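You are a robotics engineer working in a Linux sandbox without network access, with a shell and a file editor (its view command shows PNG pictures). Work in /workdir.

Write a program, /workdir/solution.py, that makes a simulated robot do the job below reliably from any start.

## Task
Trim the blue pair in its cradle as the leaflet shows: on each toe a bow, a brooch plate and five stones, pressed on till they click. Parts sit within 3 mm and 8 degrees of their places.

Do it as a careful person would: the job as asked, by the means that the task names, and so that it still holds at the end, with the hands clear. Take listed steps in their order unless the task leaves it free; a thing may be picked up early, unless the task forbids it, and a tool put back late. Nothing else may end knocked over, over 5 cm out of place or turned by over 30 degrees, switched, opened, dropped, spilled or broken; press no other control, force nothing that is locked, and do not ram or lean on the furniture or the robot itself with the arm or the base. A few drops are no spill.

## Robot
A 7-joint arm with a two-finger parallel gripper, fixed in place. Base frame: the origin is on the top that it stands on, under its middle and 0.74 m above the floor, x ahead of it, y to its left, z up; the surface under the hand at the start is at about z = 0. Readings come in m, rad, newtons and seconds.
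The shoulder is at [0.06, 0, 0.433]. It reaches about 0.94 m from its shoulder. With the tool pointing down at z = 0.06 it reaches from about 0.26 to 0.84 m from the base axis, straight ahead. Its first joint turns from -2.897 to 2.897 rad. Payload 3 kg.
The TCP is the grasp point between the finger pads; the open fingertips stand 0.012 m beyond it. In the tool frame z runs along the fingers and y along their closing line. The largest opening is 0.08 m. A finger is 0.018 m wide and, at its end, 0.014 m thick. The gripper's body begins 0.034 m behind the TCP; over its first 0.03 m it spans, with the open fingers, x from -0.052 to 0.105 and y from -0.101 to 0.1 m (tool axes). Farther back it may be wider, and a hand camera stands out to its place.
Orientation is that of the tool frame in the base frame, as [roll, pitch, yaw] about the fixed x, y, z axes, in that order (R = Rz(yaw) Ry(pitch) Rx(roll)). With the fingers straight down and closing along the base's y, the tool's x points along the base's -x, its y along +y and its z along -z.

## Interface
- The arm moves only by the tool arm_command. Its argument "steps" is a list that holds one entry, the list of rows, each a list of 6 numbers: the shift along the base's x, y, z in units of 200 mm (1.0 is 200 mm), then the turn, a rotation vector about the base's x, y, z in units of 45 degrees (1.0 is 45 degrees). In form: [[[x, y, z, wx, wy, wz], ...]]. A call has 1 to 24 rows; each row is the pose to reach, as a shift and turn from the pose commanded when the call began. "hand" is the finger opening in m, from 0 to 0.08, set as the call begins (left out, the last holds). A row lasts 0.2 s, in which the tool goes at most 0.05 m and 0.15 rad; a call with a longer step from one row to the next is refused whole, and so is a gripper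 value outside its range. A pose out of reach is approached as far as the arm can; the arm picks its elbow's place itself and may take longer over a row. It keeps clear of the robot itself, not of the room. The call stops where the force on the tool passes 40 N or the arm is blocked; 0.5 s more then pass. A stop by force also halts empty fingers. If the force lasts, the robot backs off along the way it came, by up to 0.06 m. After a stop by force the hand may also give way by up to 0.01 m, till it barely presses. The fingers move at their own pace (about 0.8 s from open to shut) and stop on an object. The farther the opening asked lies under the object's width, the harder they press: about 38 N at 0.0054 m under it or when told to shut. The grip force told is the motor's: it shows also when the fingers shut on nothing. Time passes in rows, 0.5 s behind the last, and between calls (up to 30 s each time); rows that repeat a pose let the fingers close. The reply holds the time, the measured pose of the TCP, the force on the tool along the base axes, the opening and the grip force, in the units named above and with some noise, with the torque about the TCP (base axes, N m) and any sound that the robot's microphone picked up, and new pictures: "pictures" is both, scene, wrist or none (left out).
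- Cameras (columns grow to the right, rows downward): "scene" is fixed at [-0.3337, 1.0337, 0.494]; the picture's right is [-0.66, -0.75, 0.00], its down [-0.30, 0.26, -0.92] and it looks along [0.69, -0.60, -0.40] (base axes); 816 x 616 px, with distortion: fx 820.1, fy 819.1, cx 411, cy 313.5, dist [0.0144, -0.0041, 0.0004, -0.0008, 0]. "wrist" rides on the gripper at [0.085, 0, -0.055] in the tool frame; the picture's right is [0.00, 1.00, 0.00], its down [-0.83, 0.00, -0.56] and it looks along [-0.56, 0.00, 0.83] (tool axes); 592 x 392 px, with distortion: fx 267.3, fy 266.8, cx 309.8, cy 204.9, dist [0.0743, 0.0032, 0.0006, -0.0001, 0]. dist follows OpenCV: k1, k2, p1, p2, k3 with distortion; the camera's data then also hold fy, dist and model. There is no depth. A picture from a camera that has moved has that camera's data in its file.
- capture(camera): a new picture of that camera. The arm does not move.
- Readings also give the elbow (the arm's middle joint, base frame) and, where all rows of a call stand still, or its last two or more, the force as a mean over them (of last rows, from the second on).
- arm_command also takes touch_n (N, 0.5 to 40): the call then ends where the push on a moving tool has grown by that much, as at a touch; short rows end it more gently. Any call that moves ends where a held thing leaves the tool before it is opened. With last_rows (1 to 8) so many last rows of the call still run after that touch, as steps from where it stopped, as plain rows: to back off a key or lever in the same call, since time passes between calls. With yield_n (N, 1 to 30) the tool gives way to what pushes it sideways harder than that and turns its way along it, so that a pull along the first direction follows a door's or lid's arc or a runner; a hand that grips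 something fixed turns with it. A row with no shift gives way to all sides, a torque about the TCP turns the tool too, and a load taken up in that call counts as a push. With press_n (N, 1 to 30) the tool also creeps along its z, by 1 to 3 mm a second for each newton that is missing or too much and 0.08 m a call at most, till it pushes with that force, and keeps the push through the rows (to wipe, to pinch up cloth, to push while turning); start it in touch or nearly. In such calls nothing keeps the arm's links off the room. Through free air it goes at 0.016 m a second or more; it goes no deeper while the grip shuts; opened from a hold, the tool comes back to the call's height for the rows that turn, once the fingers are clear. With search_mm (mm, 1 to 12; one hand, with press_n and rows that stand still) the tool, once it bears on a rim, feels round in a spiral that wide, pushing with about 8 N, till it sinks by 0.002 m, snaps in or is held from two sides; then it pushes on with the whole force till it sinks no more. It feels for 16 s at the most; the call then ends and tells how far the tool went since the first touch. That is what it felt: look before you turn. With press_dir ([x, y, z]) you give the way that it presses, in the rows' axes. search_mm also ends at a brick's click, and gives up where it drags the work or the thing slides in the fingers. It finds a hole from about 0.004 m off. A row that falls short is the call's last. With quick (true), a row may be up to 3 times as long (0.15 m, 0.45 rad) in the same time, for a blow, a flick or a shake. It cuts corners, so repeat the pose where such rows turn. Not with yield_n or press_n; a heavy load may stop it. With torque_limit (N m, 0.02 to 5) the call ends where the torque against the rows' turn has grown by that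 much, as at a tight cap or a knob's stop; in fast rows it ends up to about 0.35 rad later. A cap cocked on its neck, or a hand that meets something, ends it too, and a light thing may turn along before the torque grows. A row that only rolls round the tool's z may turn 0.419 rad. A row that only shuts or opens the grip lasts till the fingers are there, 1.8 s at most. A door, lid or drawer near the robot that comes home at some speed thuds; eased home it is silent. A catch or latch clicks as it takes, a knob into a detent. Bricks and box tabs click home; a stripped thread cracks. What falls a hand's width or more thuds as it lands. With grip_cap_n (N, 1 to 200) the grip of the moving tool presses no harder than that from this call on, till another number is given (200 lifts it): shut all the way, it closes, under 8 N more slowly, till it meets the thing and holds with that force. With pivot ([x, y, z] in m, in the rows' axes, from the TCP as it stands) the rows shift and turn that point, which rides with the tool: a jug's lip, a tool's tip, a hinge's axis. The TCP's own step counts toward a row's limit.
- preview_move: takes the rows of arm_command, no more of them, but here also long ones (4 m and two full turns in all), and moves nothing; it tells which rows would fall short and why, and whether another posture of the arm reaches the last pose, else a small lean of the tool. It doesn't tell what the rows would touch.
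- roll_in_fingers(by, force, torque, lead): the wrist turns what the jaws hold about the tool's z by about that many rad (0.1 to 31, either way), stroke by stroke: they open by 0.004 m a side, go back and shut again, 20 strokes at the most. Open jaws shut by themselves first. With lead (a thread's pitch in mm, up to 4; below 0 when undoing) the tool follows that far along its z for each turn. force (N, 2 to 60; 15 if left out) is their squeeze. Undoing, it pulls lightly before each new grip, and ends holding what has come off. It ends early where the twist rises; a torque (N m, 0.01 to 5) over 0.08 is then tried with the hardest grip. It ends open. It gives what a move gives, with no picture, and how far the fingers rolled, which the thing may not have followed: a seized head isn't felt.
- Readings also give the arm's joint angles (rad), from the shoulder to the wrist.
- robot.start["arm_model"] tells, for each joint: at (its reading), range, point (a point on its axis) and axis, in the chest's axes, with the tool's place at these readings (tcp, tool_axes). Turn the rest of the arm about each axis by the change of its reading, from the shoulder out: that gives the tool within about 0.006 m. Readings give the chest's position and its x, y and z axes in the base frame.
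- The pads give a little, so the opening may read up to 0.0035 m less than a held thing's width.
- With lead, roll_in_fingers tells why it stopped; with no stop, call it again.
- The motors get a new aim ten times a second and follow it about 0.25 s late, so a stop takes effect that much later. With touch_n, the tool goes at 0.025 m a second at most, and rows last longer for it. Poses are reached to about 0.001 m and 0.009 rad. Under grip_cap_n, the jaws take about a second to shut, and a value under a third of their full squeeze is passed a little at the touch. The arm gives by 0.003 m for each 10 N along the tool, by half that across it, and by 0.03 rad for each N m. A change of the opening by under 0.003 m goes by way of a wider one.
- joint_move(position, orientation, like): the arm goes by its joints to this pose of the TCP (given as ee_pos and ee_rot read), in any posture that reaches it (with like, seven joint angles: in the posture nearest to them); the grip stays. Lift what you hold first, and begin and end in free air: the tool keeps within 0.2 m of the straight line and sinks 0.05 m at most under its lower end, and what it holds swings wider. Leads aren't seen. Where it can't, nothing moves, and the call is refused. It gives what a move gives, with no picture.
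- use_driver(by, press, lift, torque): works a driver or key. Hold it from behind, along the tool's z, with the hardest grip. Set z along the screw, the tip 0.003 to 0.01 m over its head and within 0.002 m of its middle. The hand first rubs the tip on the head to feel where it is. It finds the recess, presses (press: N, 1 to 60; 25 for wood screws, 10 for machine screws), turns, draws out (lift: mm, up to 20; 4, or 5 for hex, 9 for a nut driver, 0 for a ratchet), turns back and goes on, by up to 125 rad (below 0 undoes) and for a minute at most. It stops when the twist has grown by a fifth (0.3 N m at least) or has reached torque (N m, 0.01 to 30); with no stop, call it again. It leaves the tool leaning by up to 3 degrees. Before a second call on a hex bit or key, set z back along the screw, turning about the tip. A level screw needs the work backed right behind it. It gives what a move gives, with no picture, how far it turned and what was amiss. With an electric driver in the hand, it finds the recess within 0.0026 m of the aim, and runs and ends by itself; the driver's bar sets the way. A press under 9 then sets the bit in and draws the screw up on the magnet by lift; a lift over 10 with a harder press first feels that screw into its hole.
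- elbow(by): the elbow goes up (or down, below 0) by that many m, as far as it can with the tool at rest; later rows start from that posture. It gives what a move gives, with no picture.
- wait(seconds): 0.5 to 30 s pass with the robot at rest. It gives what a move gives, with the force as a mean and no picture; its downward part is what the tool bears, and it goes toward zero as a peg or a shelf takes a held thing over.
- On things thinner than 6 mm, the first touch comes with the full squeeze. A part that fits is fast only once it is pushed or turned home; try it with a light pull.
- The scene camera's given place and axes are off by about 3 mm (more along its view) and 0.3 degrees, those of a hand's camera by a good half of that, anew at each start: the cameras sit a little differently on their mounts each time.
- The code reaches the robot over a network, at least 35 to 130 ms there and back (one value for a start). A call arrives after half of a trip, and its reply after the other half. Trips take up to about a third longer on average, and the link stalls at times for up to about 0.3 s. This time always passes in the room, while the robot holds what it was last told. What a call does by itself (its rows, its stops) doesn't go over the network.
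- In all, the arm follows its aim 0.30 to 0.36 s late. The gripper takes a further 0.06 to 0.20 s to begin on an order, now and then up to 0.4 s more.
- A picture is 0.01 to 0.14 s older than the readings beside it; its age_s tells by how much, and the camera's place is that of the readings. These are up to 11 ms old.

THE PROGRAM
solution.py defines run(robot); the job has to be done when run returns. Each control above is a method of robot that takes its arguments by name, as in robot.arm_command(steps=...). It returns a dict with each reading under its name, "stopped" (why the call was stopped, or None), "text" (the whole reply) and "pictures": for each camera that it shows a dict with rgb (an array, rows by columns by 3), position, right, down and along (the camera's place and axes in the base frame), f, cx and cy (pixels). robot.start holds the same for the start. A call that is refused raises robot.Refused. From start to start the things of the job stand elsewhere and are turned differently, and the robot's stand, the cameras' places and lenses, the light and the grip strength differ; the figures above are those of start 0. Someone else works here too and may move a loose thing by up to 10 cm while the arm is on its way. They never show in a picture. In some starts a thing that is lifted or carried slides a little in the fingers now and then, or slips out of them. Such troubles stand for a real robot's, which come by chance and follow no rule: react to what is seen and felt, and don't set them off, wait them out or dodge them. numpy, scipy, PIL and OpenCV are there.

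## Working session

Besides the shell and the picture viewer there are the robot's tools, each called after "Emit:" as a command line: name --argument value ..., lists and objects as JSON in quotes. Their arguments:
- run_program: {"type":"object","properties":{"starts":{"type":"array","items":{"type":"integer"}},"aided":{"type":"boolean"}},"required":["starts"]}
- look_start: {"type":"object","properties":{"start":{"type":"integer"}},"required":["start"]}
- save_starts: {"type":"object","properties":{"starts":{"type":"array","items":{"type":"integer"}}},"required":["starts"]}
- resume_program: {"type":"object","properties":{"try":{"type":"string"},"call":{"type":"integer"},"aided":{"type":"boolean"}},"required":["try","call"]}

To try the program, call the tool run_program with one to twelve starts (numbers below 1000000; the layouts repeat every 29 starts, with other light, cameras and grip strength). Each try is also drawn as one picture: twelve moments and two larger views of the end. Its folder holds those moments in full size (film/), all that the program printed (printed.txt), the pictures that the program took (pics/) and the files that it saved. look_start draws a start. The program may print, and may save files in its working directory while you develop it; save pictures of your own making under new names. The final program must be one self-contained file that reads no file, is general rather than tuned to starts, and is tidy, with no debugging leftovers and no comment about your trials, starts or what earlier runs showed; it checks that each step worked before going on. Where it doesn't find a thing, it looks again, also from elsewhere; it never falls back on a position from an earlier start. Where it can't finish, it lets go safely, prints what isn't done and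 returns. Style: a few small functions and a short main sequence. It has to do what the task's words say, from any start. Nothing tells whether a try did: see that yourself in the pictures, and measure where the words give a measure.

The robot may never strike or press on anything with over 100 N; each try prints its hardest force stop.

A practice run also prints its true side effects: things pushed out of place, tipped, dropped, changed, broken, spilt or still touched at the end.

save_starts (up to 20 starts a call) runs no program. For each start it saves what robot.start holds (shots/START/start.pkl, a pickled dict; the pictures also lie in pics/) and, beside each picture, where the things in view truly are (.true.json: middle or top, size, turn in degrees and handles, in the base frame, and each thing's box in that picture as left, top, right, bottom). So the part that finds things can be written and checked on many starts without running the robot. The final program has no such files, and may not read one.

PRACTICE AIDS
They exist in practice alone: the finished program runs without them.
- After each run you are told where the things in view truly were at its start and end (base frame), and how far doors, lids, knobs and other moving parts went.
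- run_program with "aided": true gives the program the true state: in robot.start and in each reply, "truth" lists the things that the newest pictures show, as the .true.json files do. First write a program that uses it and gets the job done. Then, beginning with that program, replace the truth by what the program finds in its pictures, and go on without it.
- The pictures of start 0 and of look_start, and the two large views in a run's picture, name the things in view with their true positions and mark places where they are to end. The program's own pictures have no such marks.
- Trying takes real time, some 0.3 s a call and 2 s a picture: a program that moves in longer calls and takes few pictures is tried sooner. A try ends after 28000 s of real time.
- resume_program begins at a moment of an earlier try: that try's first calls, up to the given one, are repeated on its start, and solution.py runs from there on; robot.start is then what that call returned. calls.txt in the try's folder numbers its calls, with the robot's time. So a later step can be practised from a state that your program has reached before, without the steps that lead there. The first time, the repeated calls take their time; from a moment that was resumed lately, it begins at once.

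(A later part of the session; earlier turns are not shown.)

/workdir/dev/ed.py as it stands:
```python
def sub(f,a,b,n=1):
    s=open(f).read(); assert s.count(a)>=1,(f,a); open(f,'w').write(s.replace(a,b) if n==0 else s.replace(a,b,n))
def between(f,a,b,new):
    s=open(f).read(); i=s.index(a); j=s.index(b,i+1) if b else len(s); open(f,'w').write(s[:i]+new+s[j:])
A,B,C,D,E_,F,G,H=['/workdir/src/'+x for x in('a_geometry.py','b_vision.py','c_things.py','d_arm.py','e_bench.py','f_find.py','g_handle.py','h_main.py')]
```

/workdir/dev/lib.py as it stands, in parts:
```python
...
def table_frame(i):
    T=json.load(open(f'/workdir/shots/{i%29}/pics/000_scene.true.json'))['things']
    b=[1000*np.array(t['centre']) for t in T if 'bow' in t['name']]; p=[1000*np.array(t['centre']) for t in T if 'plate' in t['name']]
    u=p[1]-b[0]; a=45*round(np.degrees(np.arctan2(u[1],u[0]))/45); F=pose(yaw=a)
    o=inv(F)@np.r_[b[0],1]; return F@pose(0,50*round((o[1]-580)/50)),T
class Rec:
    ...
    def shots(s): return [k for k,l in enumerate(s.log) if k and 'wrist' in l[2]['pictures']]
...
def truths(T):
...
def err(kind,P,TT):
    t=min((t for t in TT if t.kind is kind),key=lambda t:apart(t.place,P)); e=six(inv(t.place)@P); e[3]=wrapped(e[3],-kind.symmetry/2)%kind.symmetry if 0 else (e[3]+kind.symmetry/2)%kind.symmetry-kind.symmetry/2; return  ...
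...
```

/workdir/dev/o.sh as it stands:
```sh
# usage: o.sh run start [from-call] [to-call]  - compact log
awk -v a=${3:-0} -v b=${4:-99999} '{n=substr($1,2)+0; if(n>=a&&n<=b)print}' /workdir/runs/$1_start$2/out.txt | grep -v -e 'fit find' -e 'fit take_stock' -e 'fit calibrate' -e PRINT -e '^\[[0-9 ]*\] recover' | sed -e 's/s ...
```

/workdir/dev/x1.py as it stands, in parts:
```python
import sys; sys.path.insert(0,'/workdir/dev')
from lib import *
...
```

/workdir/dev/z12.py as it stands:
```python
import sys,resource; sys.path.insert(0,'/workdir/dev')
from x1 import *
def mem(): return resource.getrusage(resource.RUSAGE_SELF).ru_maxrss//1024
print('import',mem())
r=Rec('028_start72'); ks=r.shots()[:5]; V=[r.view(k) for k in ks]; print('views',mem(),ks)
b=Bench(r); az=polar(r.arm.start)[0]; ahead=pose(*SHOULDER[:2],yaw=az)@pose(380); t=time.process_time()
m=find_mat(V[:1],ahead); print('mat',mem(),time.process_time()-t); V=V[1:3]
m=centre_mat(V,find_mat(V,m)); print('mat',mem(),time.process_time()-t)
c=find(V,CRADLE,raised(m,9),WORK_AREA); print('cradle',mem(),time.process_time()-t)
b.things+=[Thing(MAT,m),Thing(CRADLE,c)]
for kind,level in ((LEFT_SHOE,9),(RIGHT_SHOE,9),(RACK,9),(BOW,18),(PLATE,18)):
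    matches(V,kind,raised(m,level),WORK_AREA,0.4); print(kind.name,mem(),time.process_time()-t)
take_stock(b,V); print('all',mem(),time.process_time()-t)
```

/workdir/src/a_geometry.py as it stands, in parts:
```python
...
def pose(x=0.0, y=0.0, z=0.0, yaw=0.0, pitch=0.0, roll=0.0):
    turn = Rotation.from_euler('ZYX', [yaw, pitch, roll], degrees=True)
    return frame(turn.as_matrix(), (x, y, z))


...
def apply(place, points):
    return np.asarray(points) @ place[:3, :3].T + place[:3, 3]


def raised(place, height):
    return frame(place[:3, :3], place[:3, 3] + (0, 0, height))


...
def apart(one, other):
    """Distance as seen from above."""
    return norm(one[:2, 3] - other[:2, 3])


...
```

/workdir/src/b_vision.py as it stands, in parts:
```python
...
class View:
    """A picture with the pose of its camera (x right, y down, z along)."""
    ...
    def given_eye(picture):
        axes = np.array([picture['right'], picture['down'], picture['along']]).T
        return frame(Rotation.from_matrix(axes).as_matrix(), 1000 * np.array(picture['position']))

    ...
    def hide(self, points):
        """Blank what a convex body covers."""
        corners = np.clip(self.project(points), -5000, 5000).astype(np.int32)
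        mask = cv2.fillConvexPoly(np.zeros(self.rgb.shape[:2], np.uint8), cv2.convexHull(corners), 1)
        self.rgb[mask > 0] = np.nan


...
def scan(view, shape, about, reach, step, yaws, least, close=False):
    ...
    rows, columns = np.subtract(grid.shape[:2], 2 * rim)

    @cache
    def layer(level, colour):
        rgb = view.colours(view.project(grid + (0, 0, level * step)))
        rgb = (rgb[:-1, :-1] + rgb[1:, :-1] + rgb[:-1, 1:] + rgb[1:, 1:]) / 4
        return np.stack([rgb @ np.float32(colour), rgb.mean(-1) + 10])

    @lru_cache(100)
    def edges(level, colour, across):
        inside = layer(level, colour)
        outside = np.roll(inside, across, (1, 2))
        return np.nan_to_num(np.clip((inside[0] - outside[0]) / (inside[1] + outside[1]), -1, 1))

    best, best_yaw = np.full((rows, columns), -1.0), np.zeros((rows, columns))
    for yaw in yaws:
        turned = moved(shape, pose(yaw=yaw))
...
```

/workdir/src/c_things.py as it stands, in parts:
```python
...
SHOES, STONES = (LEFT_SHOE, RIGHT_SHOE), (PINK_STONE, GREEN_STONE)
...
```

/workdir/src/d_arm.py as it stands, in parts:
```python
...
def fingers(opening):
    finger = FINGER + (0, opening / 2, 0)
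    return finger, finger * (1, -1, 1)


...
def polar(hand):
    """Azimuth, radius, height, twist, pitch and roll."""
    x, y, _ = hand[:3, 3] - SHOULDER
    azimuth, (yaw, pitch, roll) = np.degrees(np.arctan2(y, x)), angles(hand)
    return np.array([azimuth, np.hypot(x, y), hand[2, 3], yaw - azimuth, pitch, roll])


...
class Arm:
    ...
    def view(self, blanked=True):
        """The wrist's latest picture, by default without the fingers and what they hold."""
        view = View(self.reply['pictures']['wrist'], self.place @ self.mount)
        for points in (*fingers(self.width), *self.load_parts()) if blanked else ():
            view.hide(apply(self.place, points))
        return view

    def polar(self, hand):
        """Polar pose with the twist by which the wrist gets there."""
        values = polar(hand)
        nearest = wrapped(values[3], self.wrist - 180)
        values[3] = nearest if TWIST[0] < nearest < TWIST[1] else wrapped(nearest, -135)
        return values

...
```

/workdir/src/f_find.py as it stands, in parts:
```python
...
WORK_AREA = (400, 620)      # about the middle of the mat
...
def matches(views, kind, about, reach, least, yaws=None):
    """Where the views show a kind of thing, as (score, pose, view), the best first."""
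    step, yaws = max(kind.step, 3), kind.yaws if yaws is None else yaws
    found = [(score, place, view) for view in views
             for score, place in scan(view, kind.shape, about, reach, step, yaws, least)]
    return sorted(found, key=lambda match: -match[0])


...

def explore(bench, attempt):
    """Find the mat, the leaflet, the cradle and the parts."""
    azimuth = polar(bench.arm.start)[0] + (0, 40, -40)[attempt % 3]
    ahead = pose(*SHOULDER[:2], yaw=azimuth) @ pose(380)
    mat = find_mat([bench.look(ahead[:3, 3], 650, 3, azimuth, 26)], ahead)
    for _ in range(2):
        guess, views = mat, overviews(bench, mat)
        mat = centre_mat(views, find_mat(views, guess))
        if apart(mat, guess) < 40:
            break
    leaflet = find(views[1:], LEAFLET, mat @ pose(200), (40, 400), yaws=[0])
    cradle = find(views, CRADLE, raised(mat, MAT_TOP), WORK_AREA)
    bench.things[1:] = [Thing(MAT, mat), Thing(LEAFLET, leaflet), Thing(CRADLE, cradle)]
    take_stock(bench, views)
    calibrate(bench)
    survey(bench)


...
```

```bash
cd /workdir; python3 - <<'EOF'
import sys; sys.path.insert(0,'/workdir/dev')
from ed import *
sub(F,'''def explore(bench, attempt):
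    """Find the mat, the leaflet, the cradle and the parts."""
    azimuth = polar(bench.arm.start)[0] + (0, 40, -40)[attempt % 3]
''','''def bearing(arm):
    """A guess at the work's azimuth: between the hand's start and where the room's camera aims."""
    eye = View.given_eye(arm.robot.start['pictures']['scene'])
    aim = apply(eye, (0, 0, -eye[2, 3] / eye[2, 2]))
    return (polar(arm.start)[0] + polar(pose(*aim))[0]) / 2


def explore(bench, attempt):
    """Find the mat, the leaflet, the cradle and the parts."""
    azimuth = bearing(bench.arm) + (0, 35, -35)[attempt % 3]
''')
EOF
cat > dev/z14.py <<'EOF'
import sys; sys.path.insert(0,'/workdir/dev')
from x1 import *
for run in sys.argv[1:]:
    r=Rec(run); ks=r.shots()[1:3]; i=int(run.split('start')[1]); F,T=table_frame(i); m=F@pose(345,224); TT=truths(r.truth)
    V=[]
    for k in ks:
        v=r.view(k)
        for p in fingers(80): v.hide(apply(v.hand,p))
        V.append(v)
    o=[]
    for kind in SHOES[:1+i%2][-1:]:
        for st in (3.0,4.0):
            kind.step=st; t=time.process_time(); f=matches(V,kind,raised(m,9),WORK_AREA,0.3)
            sh=[x for x in TT if x.kind in SHOES]
            good=[x for x in f if min(apart(x[1],s.place) for s in sh)<25]; bad=[x for x in f if min(apart(x[1],s.place) for s in sh)>=25]
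            o.append(f"{st}: {[round(float(x[0]),2) for x in good[:4]]} bad {[round(float(x[0]),2) for x in bad[:1]]} {err(kind,f[0][1],TT)[[0,1,3]].round()} {time.process_time()-t:.0f}s")
    print(run[9:],' | '.join(o),flush=True)
EOF
python3 dev/z14.py 026_start{0,10,12,18,2,20,23} > /tmp/a.txt & python3 dev/z14.py 025_start{34,37,40,42,46,50,54} > /tmp/b.txt; wait; cat /tmp/a.txt /tmp/b.txt
```

```text
0 3.0: [0.91, 0.89, 0.64, 0.61] bad [0.53] [ 1. -2.  1.] 11s | 4.0: [0.87, 0.86, 0.64, 0.62] bad [0.56] [ 0. -5.  2.] 4s
10 3.0: [0.87, 0.66, 0.64, 0.63] bad [0.52] [ 1. 11. -2.] 11s | 4.0: [0.85, 0.65, 0.63, 0.61] bad [0.59] [-1. 10. -2.] 4s
12 3.0: [0.81, 0.8, 0.65, 0.64] bad [0.46] [ 3. -3. -1.] 10s | 4.0: [0.85, 0.83, 0.62, 0.61] bad [0.51] [ 1. -7. -1.] 4s
18 3.0: [0.68, 0.68, 0.64, 0.62] bad [0.47] [-1.  5. -3.] 11s | 4.0: [0.7, 0.68, 0.63, 0.62] bad [0.55] [ 0.  4. -3.] 4s
2 3.0: [0.83, 0.81, 0.66, 0.63] bad [0.49] [-0.  3. -0.] 12s | 4.0: [0.87, 0.83, 0.62, 0.62] bad [0.58] [ 1.  3. -2.] 4s
20 3.0: [0.83, 0.65, 0.64, 0.63] bad [0.47] [-3.  1. -1.] 11s | 4.0: [0.82, 0.64, 0.64, 0.63] bad [0.48] [-1.  2. -3.] 4s
23 3.0: [0.9, 0.86, 0.64] bad [0.63] [-0. -1.  0.] 12s | 4.0: [0.9, 0.82] bad [0.72] [ 1.  0. -2.] 4s
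34 3.0: [0.81, 0.79, 0.63, 0.62] bad [0.49] [-1.  0. -2.] 11s | 4.0: [0.83, 0.8, 0.61, 0.61] bad [0.57] [ 0. -1. -2.] 4s
37 3.0: [0.91, 0.87, 0.7, 0.65] bad [0.63] [-0.  2. -2.] 11s | 4.0: [0.9, 0.81] bad [0.71] [-0. -2. -0.] 4s
40 3.0: [0.89, 0.88, 0.65, 0.64] bad [0.5] [ 1. -7.  0.] 10s | 4.0: [0.91, 0.9, 0.61, 0.61] bad [0.56] [ 2. -9.  2.] 4s
42 3.0: [0.78, 0.77, 0.63, 0.63] bad [0.45] [-1.  7. -2.] 11s | 4.0: [0.81, 0.8, 0.61, 0.61] bad [0.53] [-1.  2. -0.] 4s
46 3.0: [0.87, 0.71, 0.65, 0.64] bad [0.48] [-0. -3. -1.] 11s | 4.0: [0.88, 0.66, 0.62, 0.6] bad [0.55] [ 0. -4. -1.] 4s
50 3.0: [0.76, 0.76, 0.65, 0.64] bad [0.48] [ 0.  6. -2.] 11s | 4.0: [0.78, 0.78, 0.62, 0.62] bad [0.52] [-3.  7. -2.] 4s
54 3.0: [0.74, 0.7, 0.66, 0.64] bad [0.5] [-1.  6. -2.] 11s | 4.0: [0.76, 0.71, 0.64, 0.64] bad [0.56] [-4.  7. -4.] 4s
```

```bash
cd /workdir; sed -i 's/lru_cache(100)/lru_cache(150)/' src/b_vision.py; python3 dev/z12.py | tail -7; python3 dev/z7.py | tail -3; sh dev/b.sh dev/log.py
```

```text
cradle 223 3.480988656
left shoe 273 11.281384395
right shoe 273 18.996957173
rack 273 19.987992464999998
bow 273 20.503564627000003
brooch plate 273 20.904822199
all 273 43.557383787999996
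the centre stone did not go home
[ 484.4  194.5    9.  -165.     0.     0. ]
[400. 200.  60.  -0.   0.   0.]
```

Emit:
run_program --starts '[58,60,62,64,68,70,76,77,78,82]' --aided true

```text
start 58: the program ran to its end; ended at 864 s after 389 calls; force stops 0; side effects: none; picture: runs/029_start58/film.png
truly, at the start (base frame, m): shoe cradle middle [0.375, 0.32, 0.027], turned -90.0 degrees; blue left shoe middle [0.413, -0.08, 0.063], turned -99.0 degrees; blue right shoe middle [0.466, 0.128, 0.061], turned 78.0 degrees; white bow middle [0.23, 0.68, 0.024], turned -90.0 degrees; gold brooch plate middle [0.373, 0.68, 0.025], turned -90.0 degrees; white bow middle [0.298, 0.68, 0.024], turned -90.0 degrees; gold brooch plate middle [0.447, 0.68, 0.025], turned -90.0 degrees; pink stone middle [0.232, 0.753, 0.015], turned 139.0 degrees; pink stone middle [0.458, 0.474, 0.015], turned -8.0 degrees; pink stone middle [0.187, 0.569, 0.015], turned 10.0 degrees; pink stone middle [0.243, 0.514, 0.015], turned 94.0 degrees; green centre stone middle [0.46, 0.565, 0.018], turned 128.0 degrees; pink stone middle [0.437, 0.614, 0.015], turned 60.0 degrees; pink stone middle [0.203, 0.762, 0.015], turned -1.0 degrees; pink stone middle [0.172, 0.701, 0.015], turned 135.0 degrees; pink stone middle [0.334, 0.464, 0.015], turned -113.0 degrees
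truly, at the end (base frame, m): shoe cradle middle [0.375, 0.32, 0.027], turned -90.0 degrees; blue left shoe middle [0.374, 0.265, 0.081], turned 90.0 degrees; blue right shoe middle [0.373, 0.377, 0.081], turned 90.0 degrees; white bow middle [0.317, 0.264, 0.075], turned -90.0 degrees; gold brooch plate middle [0.318, 0.265, 0.082], turned -87.0 degrees; white bow middle [0.316, 0.377, 0.075], turned -90.0 degrees; gold brooch plate middle [0.316, 0.377, 0.082], turned 1.0 degrees; pink stone middle [0.329, 0.366, 0.087], turned 95.0 degrees; pink stone middle [0.33, 0.253, 0.087], turned -97.0 degrees; pink stone middle [0.306, 0.252, 0.087], turned 43.0 degrees; pink stone middle [0.305, 0.276, 0.087], turned 21.0 degrees; green centre stone middle [0.317, 0.377, 0.09], turned 128.0 degrees; pink stone middle [0.304, 0.389, 0.087], turned 1.0 degrees; pink stone middle [0.305, 0.365, 0.087], turned 30.0 degrees; pink stone middle [0.328, 0.39, 0.087], turned 77.0 degrees; pink stone middle [0.329, 0.277, 0.087], turned 175.0 degrees
Both shoes are trimmed.
cpu 280 calls 390

start 60: the program ran to its end; ended at 728 s after 337 calls; force stops 0; side effects: none; picture: runs/029_start60/film.png
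truly, at the start (base frame, m): shoe cradle middle [0.513, -0.035, 0.027], turned 49.0 degrees; blue left shoe middle [0.25, -0.271, 0.063], turned 45.0 degrees; blue right shoe middle [0.331, -0.19, 0.063], turned 45.0 degrees; white bow middle [0.644, 0.318, 0.024], turned -135.0 degrees; gold brooch plate middle [0.745, 0.217, 0.025], turned -135.0 degrees; white bow middle [0.692, 0.27, 0.024], turned -135.0 degrees; gold brooch plate middle [0.797, 0.165, 0.025], turned -135.0 degrees; pink stone middle [0.73, 0.151, 0.015], turned -100.0 degrees; pink stone middle [0.566, 0.342, 0.015], turned -68.0 degrees; pink stone middle [0.716, 0.339, 0.015], turned 103.0 degrees; pink stone middle [0.652, 0.181, 0.015], turned 171.0 degrees; green centre stone middle [0.775, 0.086, 0.018], turned 108.0 degrees; pink stone middle [0.8, 0.242, 0.015], turned 4.0 degrees; pink stone middle [0.483, 0.283, 0.006], turned 63.0 degrees; pink stone middle [0.528, 0.196, 0.015], turned 169.0 degrees; pink stone middle [0.375, 0.095, 0.015], turned -86.0 degrees
truly, at the end (base frame, m): shoe cradle middle [0.513, -0.035, 0.027], turned 49.0 degrees; blue left shoe middle [0.549, 0.006, 0.081], turned -131.0 degrees; blue right shoe middle [0.478, -0.079, 0.081], turned -132.0 degrees; white bow middle [0.591, -0.031, 0.075], turned -132.0 degrees; gold brooch plate middle [0.591, -0.032, 0.082], turned -40.0 degrees; white bow middle [0.52, -0.117, 0.075], turned -132.0 degrees; gold brooch plate middle [0.52, -0.117, 0.082], turned -40.0 degrees; pink stone middle [0.522, -0.134, 0.087], turned -51.0 degrees; pink stone middle [0.608, -0.03, 0.087], turned -109.0 degrees; pink stone middle [0.537, -0.116, 0.087], turned 35.0 degrees; pink stone middle [0.59, -0.015, 0.087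], turned 117.0 degrees; green centre stone middle [0.52, -0.117, 0.09], turned 83.0 degrees; pink stone middle [0.519, -0.101, 0.087], turned 25.0 degrees; pink stone middle [0.593, -0.049, 0.087], turned -159.0 degrees; pink stone middle [0.575, -0.033, 0.087], turned 158.0 degrees; pink stone middle [0.503, -0.119, 0.087], turned -53.0 degrees
Both shoes are trimmed.
cpu 222 calls 338

start 62: the program ran to its end; ended at 807 s after 396 calls; force stops 0; side effects: none; picture: runs/029_start62/film.png
truly, at the start (base frame, m): shoe cradle middle [0.202, -0.372, 0.027], turned -82.0 degrees; blue left shoe middle [-0.115, -0.368, 0.063], turned 0.0 degrees; blue right shoe middle [0.0, -0.368, 0.063], turned 0.0 degrees; white bow middle [0.58, -0.23, 0.024], turned -180.0 degrees; gold brooch plate middle [0.58, -0.373, 0.025], turned 180.0 degrees; white bow middle [0.58, -0.298, 0.024], turned -180.0 degrees; gold brooch plate middle [0.58, -0.447, 0.025], turned 180.0 degrees; pink stone middle [0.642, -0.519, 0.015], turned 88.0 degrees; pink stone middle [0.507, -0.216, 0.015], turned 44.0 degrees; pink stone middle [0.664, -0.483, 0.015], turned -147.0 degrees; pink stone middle [0.398, -0.337, 0.015], turned 92.0 degrees; green centre stone middle [0.646, -0.264, 0.018], turned -25.0 degrees; pink stone middle [0.165, -0.206, 0.015], turned 84.0 degrees; pink stone middle [0.427, -0.335, 0.015], turned -31.0 degrees; pink stone middle [0.367, -0.464, 0.015], turned -62.0 degrees; pink stone middle [0.525, -0.174, 0.015], turned -151.0 degrees
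truly, at the end (base frame, m): shoe cradle middle [0.202, -0.372, 0.027], turned -82.0 degrees; blue left shoe middle [0.207, -0.427, 0.081], turned 97.0 degrees; blue right shoe middle [0.191, -0.317, 0.081], turned 98.0 degrees; white bow middle [0.151, -0.434, 0.075], turned 96.0 degrees; gold brooch plate middle [0.152, -0.434, 0.082], turned -174.0 degrees; white bow middle [0.135, -0.324, 0.075], turned 98.0 degrees; gold brooch plate middle [0.135, -0.324, 0.082], turned -174.0 degrees; pink stone middle [0.146, -0.311, 0.087], turned -144.0 degrees; pink stone middle [0.141, -0.448, 0.087], turned 64.0 degrees; pink stone middle [0.148, -0.335, 0.087], turned 159.0 degrees; pink stone middle [0.139, -0.424, 0.087], turned -158.0 degrees; green centre stone middle [0.135, -0.324, 0.09], turned -79.0 degrees; pink stone middle [0.125, -0.337, 0.087], turned -121.0 degrees; pink stone middle [0.162, -0.421, 0.087], turned -38.0 degrees; pink stone middle [0.122, -0.313, 0.087], turned -111.0 degrees; pink stone middle [0.165, -0.445, 0.087], turned 109.0 degrees
Both shoes are trimmed.
cpu 178 calls 397

start 64: the program ran to its end; ended at 735 s after 357 calls; force stops 0; side effects: none; picture: runs/029_start64/film.png
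truly, at the start (base frame, m): shoe cradle middle [0.421, -0.11, 0.027], turned -135.0 degrees; blue left shoe middle [0.179, -0.342, 0.063], turned 45.0 degrees; blue right shoe middle [0.26, -0.261, 0.063], turned 45.0 degrees; white bow middle [0.573, 0.247, 0.024], turned -135.0 degrees; gold brooch plate middle [0.674, 0.146, 0.025], turned -135.0 degrees; white bow middle [0.621, 0.199, 0.024], turned -135.0 degrees; gold brooch plate middle [0.726, 0.094, 0.025], turned -135.0 degrees; pink stone middle [0.476, 0.032, 0.015], turned 60.0 degrees; pink stone middle [0.332, 0.1, 0.015], turned 174.0 degrees; pink stone middle [0.455, 0.064, 0.015], turned -52.0 degrees; pink stone middle [0.529, 0.182, 0.015], turned 130.0 degrees; green centre stone middle [0.457, 0.168, 0.018], turned -134.0 degrees; pink stone middle [0.808, 0.11, 0.015], turned -53.0 degrees; pink stone middle [0.588, -0.066, 0.015], turned 123.0 degrees; pink stone middle [0.378, 0.104, 0.015], turned 165.0 degrees; pink stone middle [0.427, 0.148, 0.015], turned 85.0 degrees
truly, at the end (base frame, m): shoe cradle middle [0.421, -0.11, 0.027], turned -135.0 degrees; blue left shoe middle [0.381, -0.148, 0.081], turned 44.0 degrees; blue right shoe middle [0.459, -0.067, 0.081], turned 45.0 degrees; white bow middle [0.341, -0.107, 0.075], turned -135.0 degrees; gold brooch plate middle [0.342, -0.107, 0.082], turned 134.0 degrees; white bow middle [0.419, -0.028, 0.075], turned -134.0 degrees; gold brooch plate middle [0.419, -0.027, 0.082], turned 136.0 degrees; pink stone middle [0.325, -0.107, 0.087], turned 15.0 degrees; pink stone middle [0.402, -0.027, 0.087], turned 175.0 degrees; pink stone middle [0.359, -0.108, 0.087], turned 86.0 degrees; green centre stone middle [0.341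, -0.108, 0.09], turned 166.0 degrees; pink stone middle [0.419, -0.044, 0.087], turned -35.0 degrees; pink stone middle [0.342, -0.09, 0.087], turned -148.0 degrees; pink stone middle [0.418, -0.01, 0.087], turned 92.0 degrees; pink stone middle [0.436, -0.026, 0.087], turned 68.0 degrees; green centre stone middle [0.419, -0.027, 0.09], turned 90.0 degrees
Both shoes are trimmed.
cpu 209 calls 358

start 68: the program ran to its end; ended at 651 s after 312 calls; force stops 0; side effects: none; picture: runs/029_start68/film.png
truly, at the start (base frame, m): shoe cradle middle [0.375, 0.22, 0.027], turned -90.0 degrees; blue left shoe middle [0.43, -0.136, 0.063], turned 92.0 degrees; blue right shoe middle [0.368, 0.0, 0.063], turned 90.0 degrees; white bow middle [0.23, 0.58, 0.024], turned -90.0 degrees; gold brooch plate middle [0.373, 0.58, 0.025], turned -90.0 degrees; white bow middle [0.298, 0.58, 0.024], turned -90.0 degrees; gold brooch plate middle [0.447, 0.58, 0.025], turned -90.0 degrees; pink stone middle [0.263, 0.434, 0.015], turned 78.0 degrees; pink stone middle [0.214, 0.655, 0.015], turned -84.0 degrees; pink stone middle [0.458, 0.41, 0.015], turned -97.0 degrees; pink stone middle [0.468, 0.506, 0.015], turned -35.0 degrees; green centre stone middle [0.508, 0.552, 0.018], turned -109.0 degrees; pink stone middle [0.095, 0.551, 0.006], turned -32.0 degrees; pink stone middle [0.411, 0.51, 0.015], turned -29.0 degrees; pink stone middle [0.247, 0.376, 0.015], turned -101.0 degrees; pink stone middle [0.397, 0.674, 0.015], turned 140.0 degrees
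truly, at the end (base frame, m): shoe cradle middle [0.375, 0.22, 0.027], turned -90.0 degrees; blue left shoe middle [0.373, 0.164, 0.081], turned 90.0 degrees; blue right shoe middle [0.373, 0.276, 0.081], turned 90.0 degrees; white bow middle [0.317, 0.164, 0.075], turned -90.0 degrees; gold brooch plate middle [0.317, 0.276, 0.082], turned -1.0 degrees; white bow middle [0.316, 0.276, 0.075], turned -90.0 degrees; gold brooch plate middle [0.316, 0.165, 0.082], turned 0.0 degrees; pink stone middle [0.304, 0.153, 0.087], turned 47.0 degrees; pink stone middle [0.329, 0.264, 0.087], turned -146.0 degrees; pink stone middle [0.304, 0.177, 0.087], turned -172.0 degrees; pink stone middle [0.305, 0.264, 0.087], turned 39.0 degrees; green centre stone middle [0.317, 0.276, 0.09], turned -140.0 degrees; pink stone middle [0.328, 0.177, 0.087], turned -2.0 degrees; pink stone middle [0.305, 0.288, 0.087], turned -29.0 degrees; pink stone middle [0.329, 0.288, 0.087], turned -146.0 degrees; green centre stone middle [0.317, 0.164, 0.09], turned 106.0 degrees
Both shoes are trimmed.
cpu 162 calls 313

start 70: the program ran to its end; ended at 702 s after 339 calls; force stops 0; side effects: none; picture: runs/029_start70/film.png
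truly, at the start (base frame, m): shoe cradle middle [0.342, 0.226, 0.027], turned -98.0 degrees; blue left shoe middle [0.392, -0.163, 0.063], turned 84.0 degrees; blue right shoe middle [0.391, -0.023, 0.063], turned -92.0 degrees; white bow middle [0.23, 0.58, 0.024], turned -90.0 degrees; gold brooch plate middle [0.373, 0.58, 0.025], turned -90.0 degrees; white bow middle [0.298, 0.58, 0.024], turned -90.0 degrees; gold brooch plate middle [0.447, 0.58, 0.025], turned -90.0 degrees; pink stone middle [0.025, 0.387, 0.006], turned 27.0 degrees; pink stone middle [0.388, 0.656, 0.015], turned 33.0 degrees; pink stone middle [0.186, 0.633, 0.015], turned -29.0 degrees; pink stone middle [0.507, 0.596, 0.015], turned 145.0 degrees; green centre stone middle [0.205, 0.503, 0.018], turned -159.0 degrees; pink stone middle [0.476, 0.673, 0.015], turned 71.0 degrees; pink stone middle [0.22, 0.443, 0.015], turned -164.0 degrees; pink stone middle [0.444, 0.465, 0.015], turned 163.0 degrees; pink stone middle [0.466, 0.413, 0.015], turned -3.0 degrees
truly, at the end (base frame, m): shoe cradle middle [0.342, 0.226, 0.027], turned -98.0 degrees; blue left shoe middle [0.334, 0.171, 0.081], turned 81.0 degrees; blue right shoe middle [0.348, 0.283, 0.081], turned 82.0 degrees; white bow middle [0.278, 0.179, 0.075], turned -99.0 degrees; gold brooch plate middle [0.278, 0.179, 0.082], turned 173.0 degrees; white bow middle [0.292, 0.29, 0.075], turned -98.0 degrees; gold brooch plate middle [0.293, 0.29, 0.082], turned 171.0 degrees; pink stone middle [0.291, 0.19, 0.087], turned -100.0 degrees; pink stone middle [0.307, 0.3, 0.087], turned -65.0 degrees; pink stone middle [0.283, 0.304, 0.087], turned -103.0 degrees; green centre stone middle [0.278, 0.179, 0.09], turned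 163.0 degrees; pink stone middle [0.279, 0.28, 0.087], turned -103.0 degrees; pink stone middle [0.265, 0.169, 0.087], turned 80.0 degrees; pink stone middle [0.268, 0.193, 0.087], turned 6.0 degrees; green centre stone middle [0.293, 0.291, 0.09], turned -106.0 degrees; black work board middle [0.345, 0.22, 0.005], turned -90.0 degrees
Both shoes are trimmed.
cpu 174 calls 340

start 76: the program ran to its end; ended at 736 s after 325 calls; force stops 0; side effects: none; picture: runs/029_start76/film.png
truly, at the start (base frame, m): shoe cradle middle [0.491, -0.039, 0.027], turned -135.0 degrees; blue left shoe middle [0.201, -0.269, 0.063], turned 41.0 degrees; blue right shoe middle [0.325, -0.17, 0.063], turned -122.0 degrees; white bow middle [0.643, 0.318, 0.024], turned -135.0 degrees; gold brooch plate middle [0.745, 0.217, 0.025], turned -135.0 degrees; white bow middle [0.692, 0.27, 0.024], turned -135.0 degrees; gold brooch plate middle [0.797, 0.165, 0.025], turned -135.0 degrees; pink stone middle [0.73, 0.057, 0.015], turned -44.0 degrees; pink stone middle [0.438, 0.185, 0.015], turned -126.0 degrees; pink stone middle [0.691, 0.405, 0.015], turned -47.0 degrees; pink stone middle [0.619, 0.257, 0.015], turned 69.0 degrees; green centre stone middle [0.787, 0.059, 0.018], turned -67.0 degrees; pink stone middle [0.542, 0.295, 0.015], turned 71.0 degrees; pink stone middle [0.564, 0.093, 0.015], turned 32.0 degrees; pink stone middle [0.463, 0.23, 0.015], turned 71.0 degrees; pink stone middle [0.734, 0.322, 0.015], turned 166.0 degrees
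truly, at the end (base frame, m): shoe cradle middle [0.491, -0.039, 0.027], turned -135.0 degrees; blue left shoe middle [0.452, -0.077, 0.081], turned 44.0 degrees; blue right shoe middle [0.531, 0.003, 0.081], turned 45.0 degrees; white bow middle [0.413, -0.037, 0.075], turned -136.0 degrees; gold brooch plate middle [0.413, -0.036, 0.082], turned -46.0 degrees; white bow middle [0.49, 0.043, 0.075], turned -135.0 degrees; gold brooch plate middle [0.491, 0.043, 0.082], turned -45.0 degrees; pink stone middle [0.491, 0.026, 0.087], turned -59.0 degrees; pink stone middle [0.43, -0.037, 0.087], turned -68.0 degrees; pink stone middle [0.491, 0.06, 0.087], turned -120.0 degrees; pink stone middle [0.474, 0.043, 0.087], turned 55.0 degrees; green centre stone middle [0.491, 0.043, 0.09], turned -68.0 degrees; pink stone middle [0.413, -0.02, 0.087], turned 12.0 degrees; pink stone middle [0.396, -0.036, 0.087], turned 88.0 degrees; pink stone middle [0.508, 0.043, 0.087], turned -135.0 degrees; green centre stone middle [0.413, -0.037, 0.09], turned 167.0 degrees
Both shoes are trimmed.
cpu 241 calls 326

start 77: the program ran to its end; ended at 717 s after 335 calls; force stops 0; side effects: none; picture: runs/029_start77/film.png
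truly, at the start (base frame, m): shoe cradle middle [0.375, 0.27, 0.027], turned -90.0 degrees; blue left shoe middle [0.369, -0.065, 0.063], turned 90.0 degrees; blue right shoe middle [0.408, 0.042, 0.063], turned 85.0 degrees; white bow middle [0.23, 0.63, 0.024], turned -90.0 degrees; gold brooch plate middle [0.373, 0.63, 0.025], turned -90.0 degrees; white bow middle [0.298, 0.63, 0.024], turned -90.0 degrees; gold brooch plate middle [0.447, 0.63, 0.025], turned -90.0 degrees; pink stone middle [0.455, 0.489, 0.015], turned 121.0 degrees; pink stone middle [0.182, 0.39, 0.015], turned 34.0 degrees; pink stone middle [0.493, 0.426, 0.015], turned -161.0 degrees; pink stone middle [0.44, 0.41, 0.015], turned 11.0 degrees; green centre stone middle [0.21, 0.707, 0.018], turned 60.0 degrees; pink stone middle [0.141, 0.569, 0.006], turned -46.0 degrees; pink stone middle [0.508, 0.614, 0.015], turned -114.0 degrees; pink stone middle [0.512, 0.473, 0.015], turned 146.0 degrees; pink stone middle [0.383, 0.689, 0.015], turned 176.0 degrees
truly, at the end (base frame, m): shoe cradle middle [0.375, 0.27, 0.027], turned -90.0 degrees; blue left shoe middle [0.374, 0.216, 0.081], turned 90.0 degrees; blue right shoe middle [0.371, 0.326, 0.081], turned 90.0 degrees; white bow middle [0.317, 0.216, 0.075], turned -89.0 degrees; gold brooch plate middle [0.317, 0.216, 0.082], turned 2.0 degrees; white bow middle [0.314, 0.326, 0.075], turned -90.0 degrees; gold brooch plate middle [0.314, 0.326, 0.082], turned 2.0 degrees; pink stone middle [0.302, 0.338, 0.087], turned 137.0 degrees; pink stone middle [0.306, 0.204, 0.087], turned 94.0 degrees; pink stone middle [0.329, 0.228, 0.087], turned 36.0 degrees; pink stone middle [0.305, 0.228, 0.087], turned -76.0 degrees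; green centre stone middle [0.315, 0.326, 0.09], turned 16.0 degrees; pink stone middle [0.327, 0.315, 0.087], turned 8.0 degrees; pink stone middle [0.303, 0.314, 0.087], turned 180.0 degrees; pink stone middle [0.326, 0.339, 0.087], turned 101.0 degrees; green centre stone middle [0.317, 0.216, 0.09], turned 87.0 degrees
Both shoes are trimmed.
cpu 188 calls 336

start 78: the program ran to its end; ended at 806 s after 354 calls; force stops 0; side effects: none; picture: runs/029_start78/film.png
truly, at the start (base frame, m): shoe cradle middle [0.491, -0.039, 0.027], turned -135.0 degrees; blue left shoe middle [0.288, -0.291, 0.063], turned 41.0 degrees; blue right shoe middle [0.331, -0.19, 0.063], turned 45.0 degrees; white bow middle [0.644, 0.318, 0.024], turned -135.0 degrees; gold brooch plate middle [0.745, 0.217, 0.025], turned -135.0 degrees; white bow middle [0.692, 0.27, 0.024], turned -135.0 degrees; gold brooch plate middle [0.797, 0.165, 0.025], turned -135.0 degrees; pink stone middle [0.646, 0.048, 0.015], turned -83.0 degrees; pink stone middle [0.524, 0.237, 0.015], turned -123.0 degrees; pink stone middle [0.563, 0.252, 0.015], turned 50.0 degrees; pink stone middle [0.578, 0.088, 0.015], turned -137.0 degrees; green centre stone middle [0.475, 0.185, 0.018], turned 114.0 degrees; pink stone middle [0.38, 0.138, 0.015], turned 77.0 degrees; pink stone middle [0.689, -0.017, 0.015], turned -72.0 degrees; pink stone middle [0.456, 0.365, 0.006], turned -1.0 degrees; pink stone middle [0.393, 0.09, 0.015], turned 63.0 degrees
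truly, at the end (base frame, m): shoe cradle middle [0.491, -0.039, 0.027], turned -135.0 degrees; blue left shoe middle [0.45, -0.077, 0.081], turned 45.0 degrees; blue right shoe middle [0.529, 0.002, 0.081], turned 45.0 degrees; white bow middle [0.41, -0.037, 0.075], turned -135.0 degrees; gold brooch plate middle [0.41, -0.037, 0.082], turned -48.0 degrees; white bow middle [0.49, 0.041, 0.075], turned -134.0 degrees; gold brooch plate middle [0.489, 0.041, 0.082], turned -43.0 degrees; pink stone middle [0.411, -0.02, 0.087], turned -30.0 degrees; pink stone middle [0.393, -0.036, 0.087], turned -110.0 degrees; pink stone middle [0.472, 0.041, 0.087], turned 52.0 degrees; green centre stone middle [0.41, -0.037, 0.09], turned 81.0 degrees; pink stone middle [0.49, 0.024, 0.087], turned -13.0 degrees; pink stone middle [0.489, 0.058, 0.087], turned 51.0 degrees; pink stone middle [0.427, -0.037, 0.087], turned 43.0 degrees; pink stone middle [0.506, 0.042, 0.087], turned 80.0 degrees; green centre stone middle [0.489, 0.042, 0.09], turned 135.0 degrees
Both shoes are trimmed.
cpu 250 calls 355

start 82: the program ran to its end; ended at 705 s after 358 calls; force stops 0; side effects: none; picture: runs/029_start82/film.png
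truly, at the start (base frame, m): shoe cradle middle [0.375, 0.22, 0.027], turned -90.0 degrees; blue left shoe middle [0.369, -0.115, 0.063], turned 90.0 degrees; blue right shoe middle [0.386, 0.032, 0.063], turned -87.0 degrees; white bow middle [0.23, 0.58, 0.024], turned -90.0 degrees; gold brooch plate middle [0.373, 0.58, 0.025], turned -90.0 degrees; white bow middle [0.298, 0.58, 0.024], turned -90.0 degrees; gold brooch plate middle [0.447, 0.58, 0.025], turned -90.0 degrees; pink stone middle [0.414, 0.656, 0.015], turned -94.0 degrees; pink stone middle [0.216, 0.207, 0.015], turned 91.0 degrees; pink stone middle [0.46, 0.479, 0.015], turned 23.0 degrees; pink stone middle [0.51, 0.487, 0.015], turned 126.0 degrees; green centre stone middle [0.25, 0.421, 0.018], turned -56.0 degrees; pink stone middle [0.263, 0.663, 0.015], turned 47.0 degrees; pink stone middle [0.16, 0.305, 0.015], turned -170.0 degrees; pink stone middle [0.185, 0.563, 0.015], turned 176.0 degrees; pink stone middle [0.489, 0.517, 0.015], turned -12.0 degrees
truly, at the end (base frame, m): shoe cradle middle [0.375, 0.22, 0.027], turned -90.0 degrees; blue left shoe middle [0.373, 0.166, 0.081], turned 90.0 degrees; blue right shoe middle [0.373, 0.276, 0.081], turned 90.0 degrees; white bow middle [0.317, 0.165, 0.075], turned -90.0 degrees; gold brooch plate middle [0.317, 0.165, 0.082], turned -179.0 degrees; white bow middle [0.316, 0.275, 0.075], turned -89.0 degrees; gold brooch plate middle [0.316, 0.276, 0.082], turned -180.0 degrees; pink stone middle [0.304, 0.264, 0.087], turned 176.0 degrees; pink stone middle [0.305, 0.177, 0.087], turned 38.0 degrees; pink stone middle [0.328, 0.264, 0.087], turned 96.0 degrees; green centre stone middle [0.317, 0.165, 0.09], turned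 -86.0 degrees; pink stone middle [0.304, 0.288, 0.087], turned 78.0 degrees; pink stone middle [0.305, 0.153, 0.087], turned 117.0 degrees; pink stone middle [0.329, 0.177, 0.087], turned 70.0 degrees; pink stone middle [0.328, 0.288, 0.087], turned 4.0 degrees; green centre stone middle [0.316, 0.275, 0.09], turned 97.0 degrees
Both shoes are trimmed.
cpu 178 calls 359
```

```bash
cd /workdir; for d in runs/028_start72 runs/029_*; do echo "== $d"; grep -E "SETBACK|SLID|hemmed|FAILED|its limit|pop|turn_square|push_home|out of reach|set_down|thud" $d/out.txt | cut -c1-170; done
```

```text
== runs/028_start72
== runs/029_start58
[112 257] SETBACK in seat the arm was stopped: stopped in row 7: the held thing left the tool; the commanded pose is now the measured one
[158 367] SETBACK in seat the arm was stopped: stopped in row 18: the held thing left the tool; the commanded pose is now the measured one
[288 646] SETBACK in locate no pink stone was found
== runs/029_start60
[22 64] hemmed_in [661.9, -79.0, 9.0, 0.0, 0.0, 0.0] (19s)
[303 665] check_load ('SLID', [-0.5, 0.1, 25.1, 0.0, -0.3, -0.0]) 
== runs/029_start62
[111 253] check_load ('SLID', [0.1, 7.6, 17.9, -90.2, 1.4, 0.0]) 
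[114 255] check_load ('SLID', [0.0, 7.7, 17.9, -90.2, 4.0, 0.1]) 
[117 257] check_load ('SLID', [-0.0, 1.7, 13.3, -90.4, 7.7, 0.1]) 
[130 292] SETBACK in seat the bow did not go home
[137 300] check_load ('SLID', [0.0, 0.4, 13.5, -90.1, 4.0, 0.4]) 
== runs/029_start64
[204 436] SETBACK in pick the pink stone is not between the fingers as it should be
[211 446] check_load ('SLID', [-2.3, -3.1, 16.2, 45.0, 14.9, -0.0]) 
[323 670] check_load ('SLID', [0.3, 0.3, 24.5, 30.0, -0.2, -0.0]) 
== runs/029_start68
[295 624] check_load ('SLID', [-0.3, -0.1, 25.2, 15.0, 0.0, 0.0]) 
== runs/029_start70
[123 284] check_load ('SLID', [0.8, 0.1, 10.3, 180.0, -0.7, 0.1]) 
[148 328] check_load ('SLID', [1.3, 0.0, 10.3, 179.7, -0.2, -0.0]) 
== runs/029_start76
[22 66] hemmed_in [698.2, -55.3, 9.0, 0.0, 0.0, 0.0] (13s)
[25 103] hemmed_in [732.1, -21.2, 9.0, 0.0, 0.0, 0.0] (16s)
== runs/029_start77
[22 66] hemmed_in [440.2, 409.9, 9.0, 0.0, 0.0, 0.0] (3s)
[34 124] set_down [235.0, 441.3, 62.8, 0.0, -0.1, 0.0] (4s)
== runs/029_start78
[193 424] check_load ('SLID', [2.4, -2.5, 16.0, -45.0, 0.2, 0.0]) 
[203 441] SETBACK in locate no pink stone was found
== runs/029_start82
[23 66] hemmed_in [217.0, 206.2, 9.0, 0.0, 0.0, 0.0] (3s)
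[41 125] set_down [318.2, 421.5, 63.2, -120.3, -7.8, 0.1] (3s)
```

View /workdir/runs/029_start70/film.png

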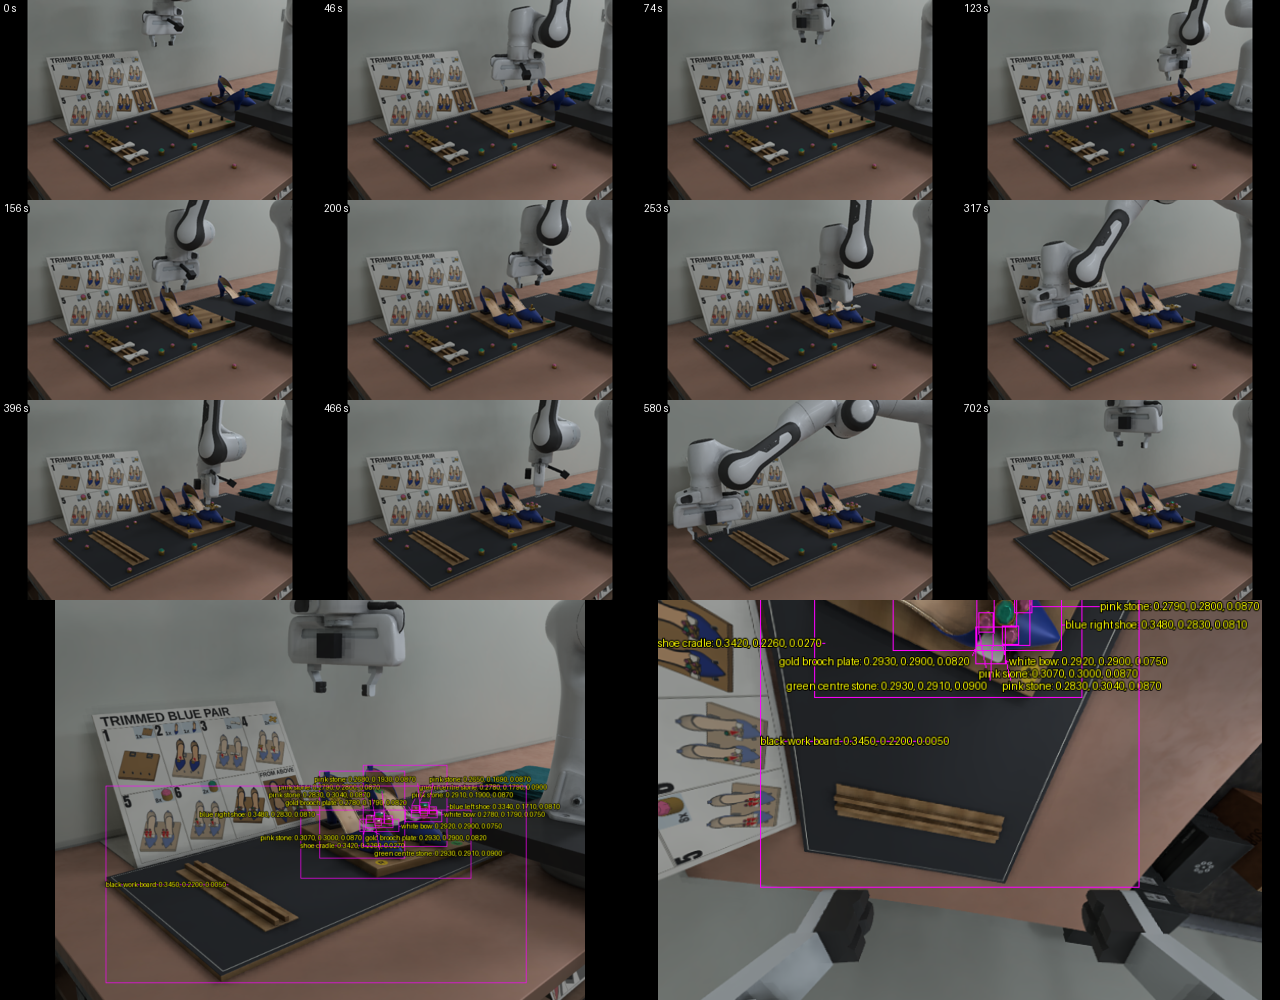

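```bash
cd /workdir; W=190 sh dev/o.sh 029 58 104 180 | grep -v -E "fit (take_stock|find|<genexpr>)"; echo; W=190 sh dev/o.sh 029 62 104 146 | grep -v -E "fit (take_stock|find|<genexpr>)"; echo; W=190 sh dev/o.sh 029 64 196 218 | grep -v -E "fit (take_stock|find|<genexpr>)"
```

```text
[105 246] sightings [('brooc',[373.0,680.4,23.6],0,1.88)] 
[105 246] locate ('brooch plate',[373.0,680.4,21.0,0.1,0.0,0.0]) 
[109 252]    fit see_load [1.1,0.4,0.1,0.0,0.8,0.2] q0.83
[110 254] pick ([-0.8,-0.0,9.7,-0.0,-0.1,0.0],'w',36.5,'polar',[65.0,749.0,56.0,-65.0,-0.0,-0.0],'grip',31.5) 
[112 257]     . stopped in row 7: the held thing left the tool; the commanded pose is  [] z 80.4 F [0.9,0.4,0.2] w 0.0
[112 257] SETBACK in seat the arm was stopped: stopped in row 7: the held thing left the tool; the commanded pose is now the measured one
[116 264]     elbow [-0.803,0.468,1.868,2.489,-0.592,0.888,-0.354] [-1.103,0.255,2.159,2.512,-0.3,0.792,-0.564]
[117 268]     joint_move [-1.103,0.255,2.159,2.512,-0.3,0.792,-0.564] [1.037,-0.141,0.028,2.52,0.005,0.763,-0.784]
[123 276] take_stock mat [344,316,0] 0 s1.00; leafl [544,540,0] 0 s1.00; cradl [375,320,9] 0 s1.00; rack [337,679,9] 0 s0.78; brooc [326,526,9] 26 s0.99; brooc [444,680,21] 84 s0.78; centr [
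[127 314] sightings [('brooc',[328.8,527.6,11.6],0,1.92)] 
[127 314] locate ('brooch plate',[328.8,527.6,9.0,31.0,0.0,0.0]) 
[132 322]    fit see_load [-0.3,0.4,0.6,-0.0,-1.0,-0.1] q0.82
[133 324] pick ([-0.7,0.0,13.2,-0.0,-0.1,0.0],'w',36.5,'polar',[63.0,592.0,46.0,-32.0,-0.0,0.0],'grip',31.9) 
[135 328]    fit see_load [0.3,0.1,-0.4,0.2,1.2,-0.2] q0.89
[138 332]     . touch [] z 100.0 F [1.1,-0.2,-0.3] w 0.0365
[140 336]     . touch [] z 90.9 F [0.5,0.3,0.6] w 0.0365
[141 337] seat ([317.7,264.2,78.0,0.6,0.0,0.0],'hand',[316.9,263.8,90.9,0.7,0.2,0.1],'twist',-43) 
[142 339]    fit verify_trimming [-0.2,-0.3,0.0,0.3,0.0,0.0] q0.90
[142 339] verify_trimming [-0.2,-0.3,6.0,0.3,0.0,0.0] 
[142 339] do_step DONE 5 brooch plate on the left shoe (32s)
[146 346] sightings [('brooc',[446.9,679.8,23.6],0,1.86)] 
[146 346] locate ('brooch plate',[446.9,679.8,21.0,0.2,0.0,0.0]) 
[154 359]    fit see_load [-0.1,0.4,1.4,-0.4,-1.4,0.0] q0.60
[155 361] pick ([0.3,0.3,11.8,45.0,-22.4,-0.0],'w',47.8,'polar',[60.0,783.0,58.0,-15.0,-22.0,-0.0],'grip',31.8) 
[158 367]     . stopped in row 18: the held thing left the tool; the commanded pose is [] z 104.3 F [-0.1,0.3,0.6] w 0.0
[158 367] SETBACK in seat the arm was stopped: stopped in row 18: the held thing left the tool; the commanded pose is now the measured one
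[162 374]     elbow [-0.997,0.363,1.962,2.506,-0.459,0.831,-0.449] [-1.405,0.199,2.37,2.52,-0.195,0.77,-0.644]
[163 378]     joint_move [-1.405,0.199,2.37,2.52,-0.195,0.77,-0.644] [0.956,-0.141,0.016,2.52,0.002,0.763,-0.784]
[169 386] take_stock mat [344,316,0] 0 s1.00; leafl [544,540,0] 0 s1.00; cradl [375,320,9] 0 s1.00; rack [337,679,9] 0 s0.74; brooc [337,319,27] 5 s0.44; centr [458,566,9] -0 s1.75; centr [9
[173 422] sightings [('brooc',[317.6,375.9,80.6],0,1.99)] 
[173 422] locate ('brooch plate',[317.6,375.9,78.0,1.2,0.0,0.0]) 
[177 430]    fit see_load [0.8,0.4,-0.0,-0.1,0.1,0.0] q0.88
[178 432] pick ([-0.0,-0.1,9.4,90.0,0.1,0.0],'w',36.8,'polar',[56.0,456.0,112.0,36.0,0.0,0.0],'grip',31.9) 
[180 434]    fit see_load [-0.3,0.0,0.3,0.2,0.6,0.0] q0.82

[107 246]    fit see_load [0.7,-0.2,-0.3,-0.1,-0.6,-0.0] q0.75
[108 247] pick ([-0.0,0.7,13.7,-90.0,0.3,0.0],'w',14.7,'polar',[-30.0,598.0,58.0,29.0,0.0,0.0],'grip',43.8) 
[111 253]    fit see_load [6.9,-0.0,-4.1,0.2,-1.2,-0.0] q0.62
[111 253] check_load ('SLID',[0.1,7.6,17.9,-90.2,1.4,0.0]) 
[114 255]    fit see_load [0.2,0.0,0.0,0.0,-2.5,-0.1] q0.55
[114 255] check_load ('SLID',[0.0,7.7,17.9,-90.2,4.0,0.1]) 
[117 257]    fit see_load [-6.3,0.0,4.2,0.2,-3.7,-0.1] q0.44
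[117 257] check_load ('SLID',[-0.0,1.7,13.3,-90.4,7.7,0.1]) 
[119 260]     . touch [] z 101.9 F [-0.5,-0.4,0.7] w 0.0147
[121 263]     . touch [] z 102.0 F [0.2,-0.7,0.7] w 0.0147
[123 266]     . touch [] z 102.3 F [0.7,-0.3,1.1] w 0.0147
[125 269]     . touch [] z 102.0 F [-1.0,0.5,1.1] w 0.0147
[126 271]     .  [] z 101.9 F [0.7,-0.4,6.4] w 0.0147
[127 288]     .  ['the tool went since the first touch: [0.0009,0.0006,-0.0011]'] z 101.0 F [-1.8,-1.5,8.1] w 0.0147
[128 290]     .  [] z 100.9 F [0.2,-0.9,10.2] w 0.0147
[130 292] SETBACK in seat the bow did not go home
[137 300]    fit see_load [-1.3,-0.0,-0.1,-0.3,3.8,-0.3] q0.66
[137 300] check_load ('SLID',[0.0,0.4,13.5,-90.1,4.0,0.4]) 
[140 303]    fit see_load [-0.0,-0.0,-0.0,-0.1,0.3,-0.1] q0.61
[141 306]     . touch [] z 85.0 F [-0.2,0.3,-0.1] w 0.0147
[142 308] seat ([135.5,-325.1,72.0,8.0,0.0,0.0],'hand',[134.7,-324.9,84.9,-82.2,4.1,0.5],'twist',17) 
[143 310]    fit verify_trimming [-0.9,0.2,0.0,-0.2,0.0,0.0] q0.95
[143 310] verify_trimming [-0.9,0.2,45.0,-0.2,0.0,0.0] 
[143 310] do_step DONE 4 bow on the right shoe 

[198 417] sightings [('pink ',[455.7,64.1,14.5],0,2.0),('pink ',[476.5,31.9,14.5],0,2.0)] (2s)
[198 417] locate ('pink stone',[476.5,31.9,9.0,0.0,0.0,0.0]) (3s)
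[204 436]    fit see_load [0.0,0.0,0.0,0.0,0.0,0.0] q0.00
[204 436] SETBACK in pick the pink stone is not between the fingers as it should be
[211 446]    fit see_load [0.1,0.6,0.6,-0.0,0.0,-0.0] q1.00
[211 446] check_load ('SLID',[-2.3,-3.1,16.2,45.0,14.9,-0.0]) 
[214 448]    fit see_load [0.0,-0.0,-0.1,0.0,0.0,-0.0] q1.00
[215 450]     . touch ['heard: snap'] z 97.8 F [-0.1,-1.7,0.2] w 0.0117
[216 451] seat ([325.3,-106.8,81.0,-45.7,0.0,0.0],'hand',[321.9,-106.9,97.8,-1.0,14.8,-0.0],'twist',13) 
[217 454]    fit verify_trimming [0.3,0.3,0.0,0.0,0.0,0.0] q1.00
[217 454] verify_trimming [-12.0,-12.0,3.0,0.0,0.0,0.0] 
[217 454] do_step DONE 9 pink stone on the left shoe (2s)
```

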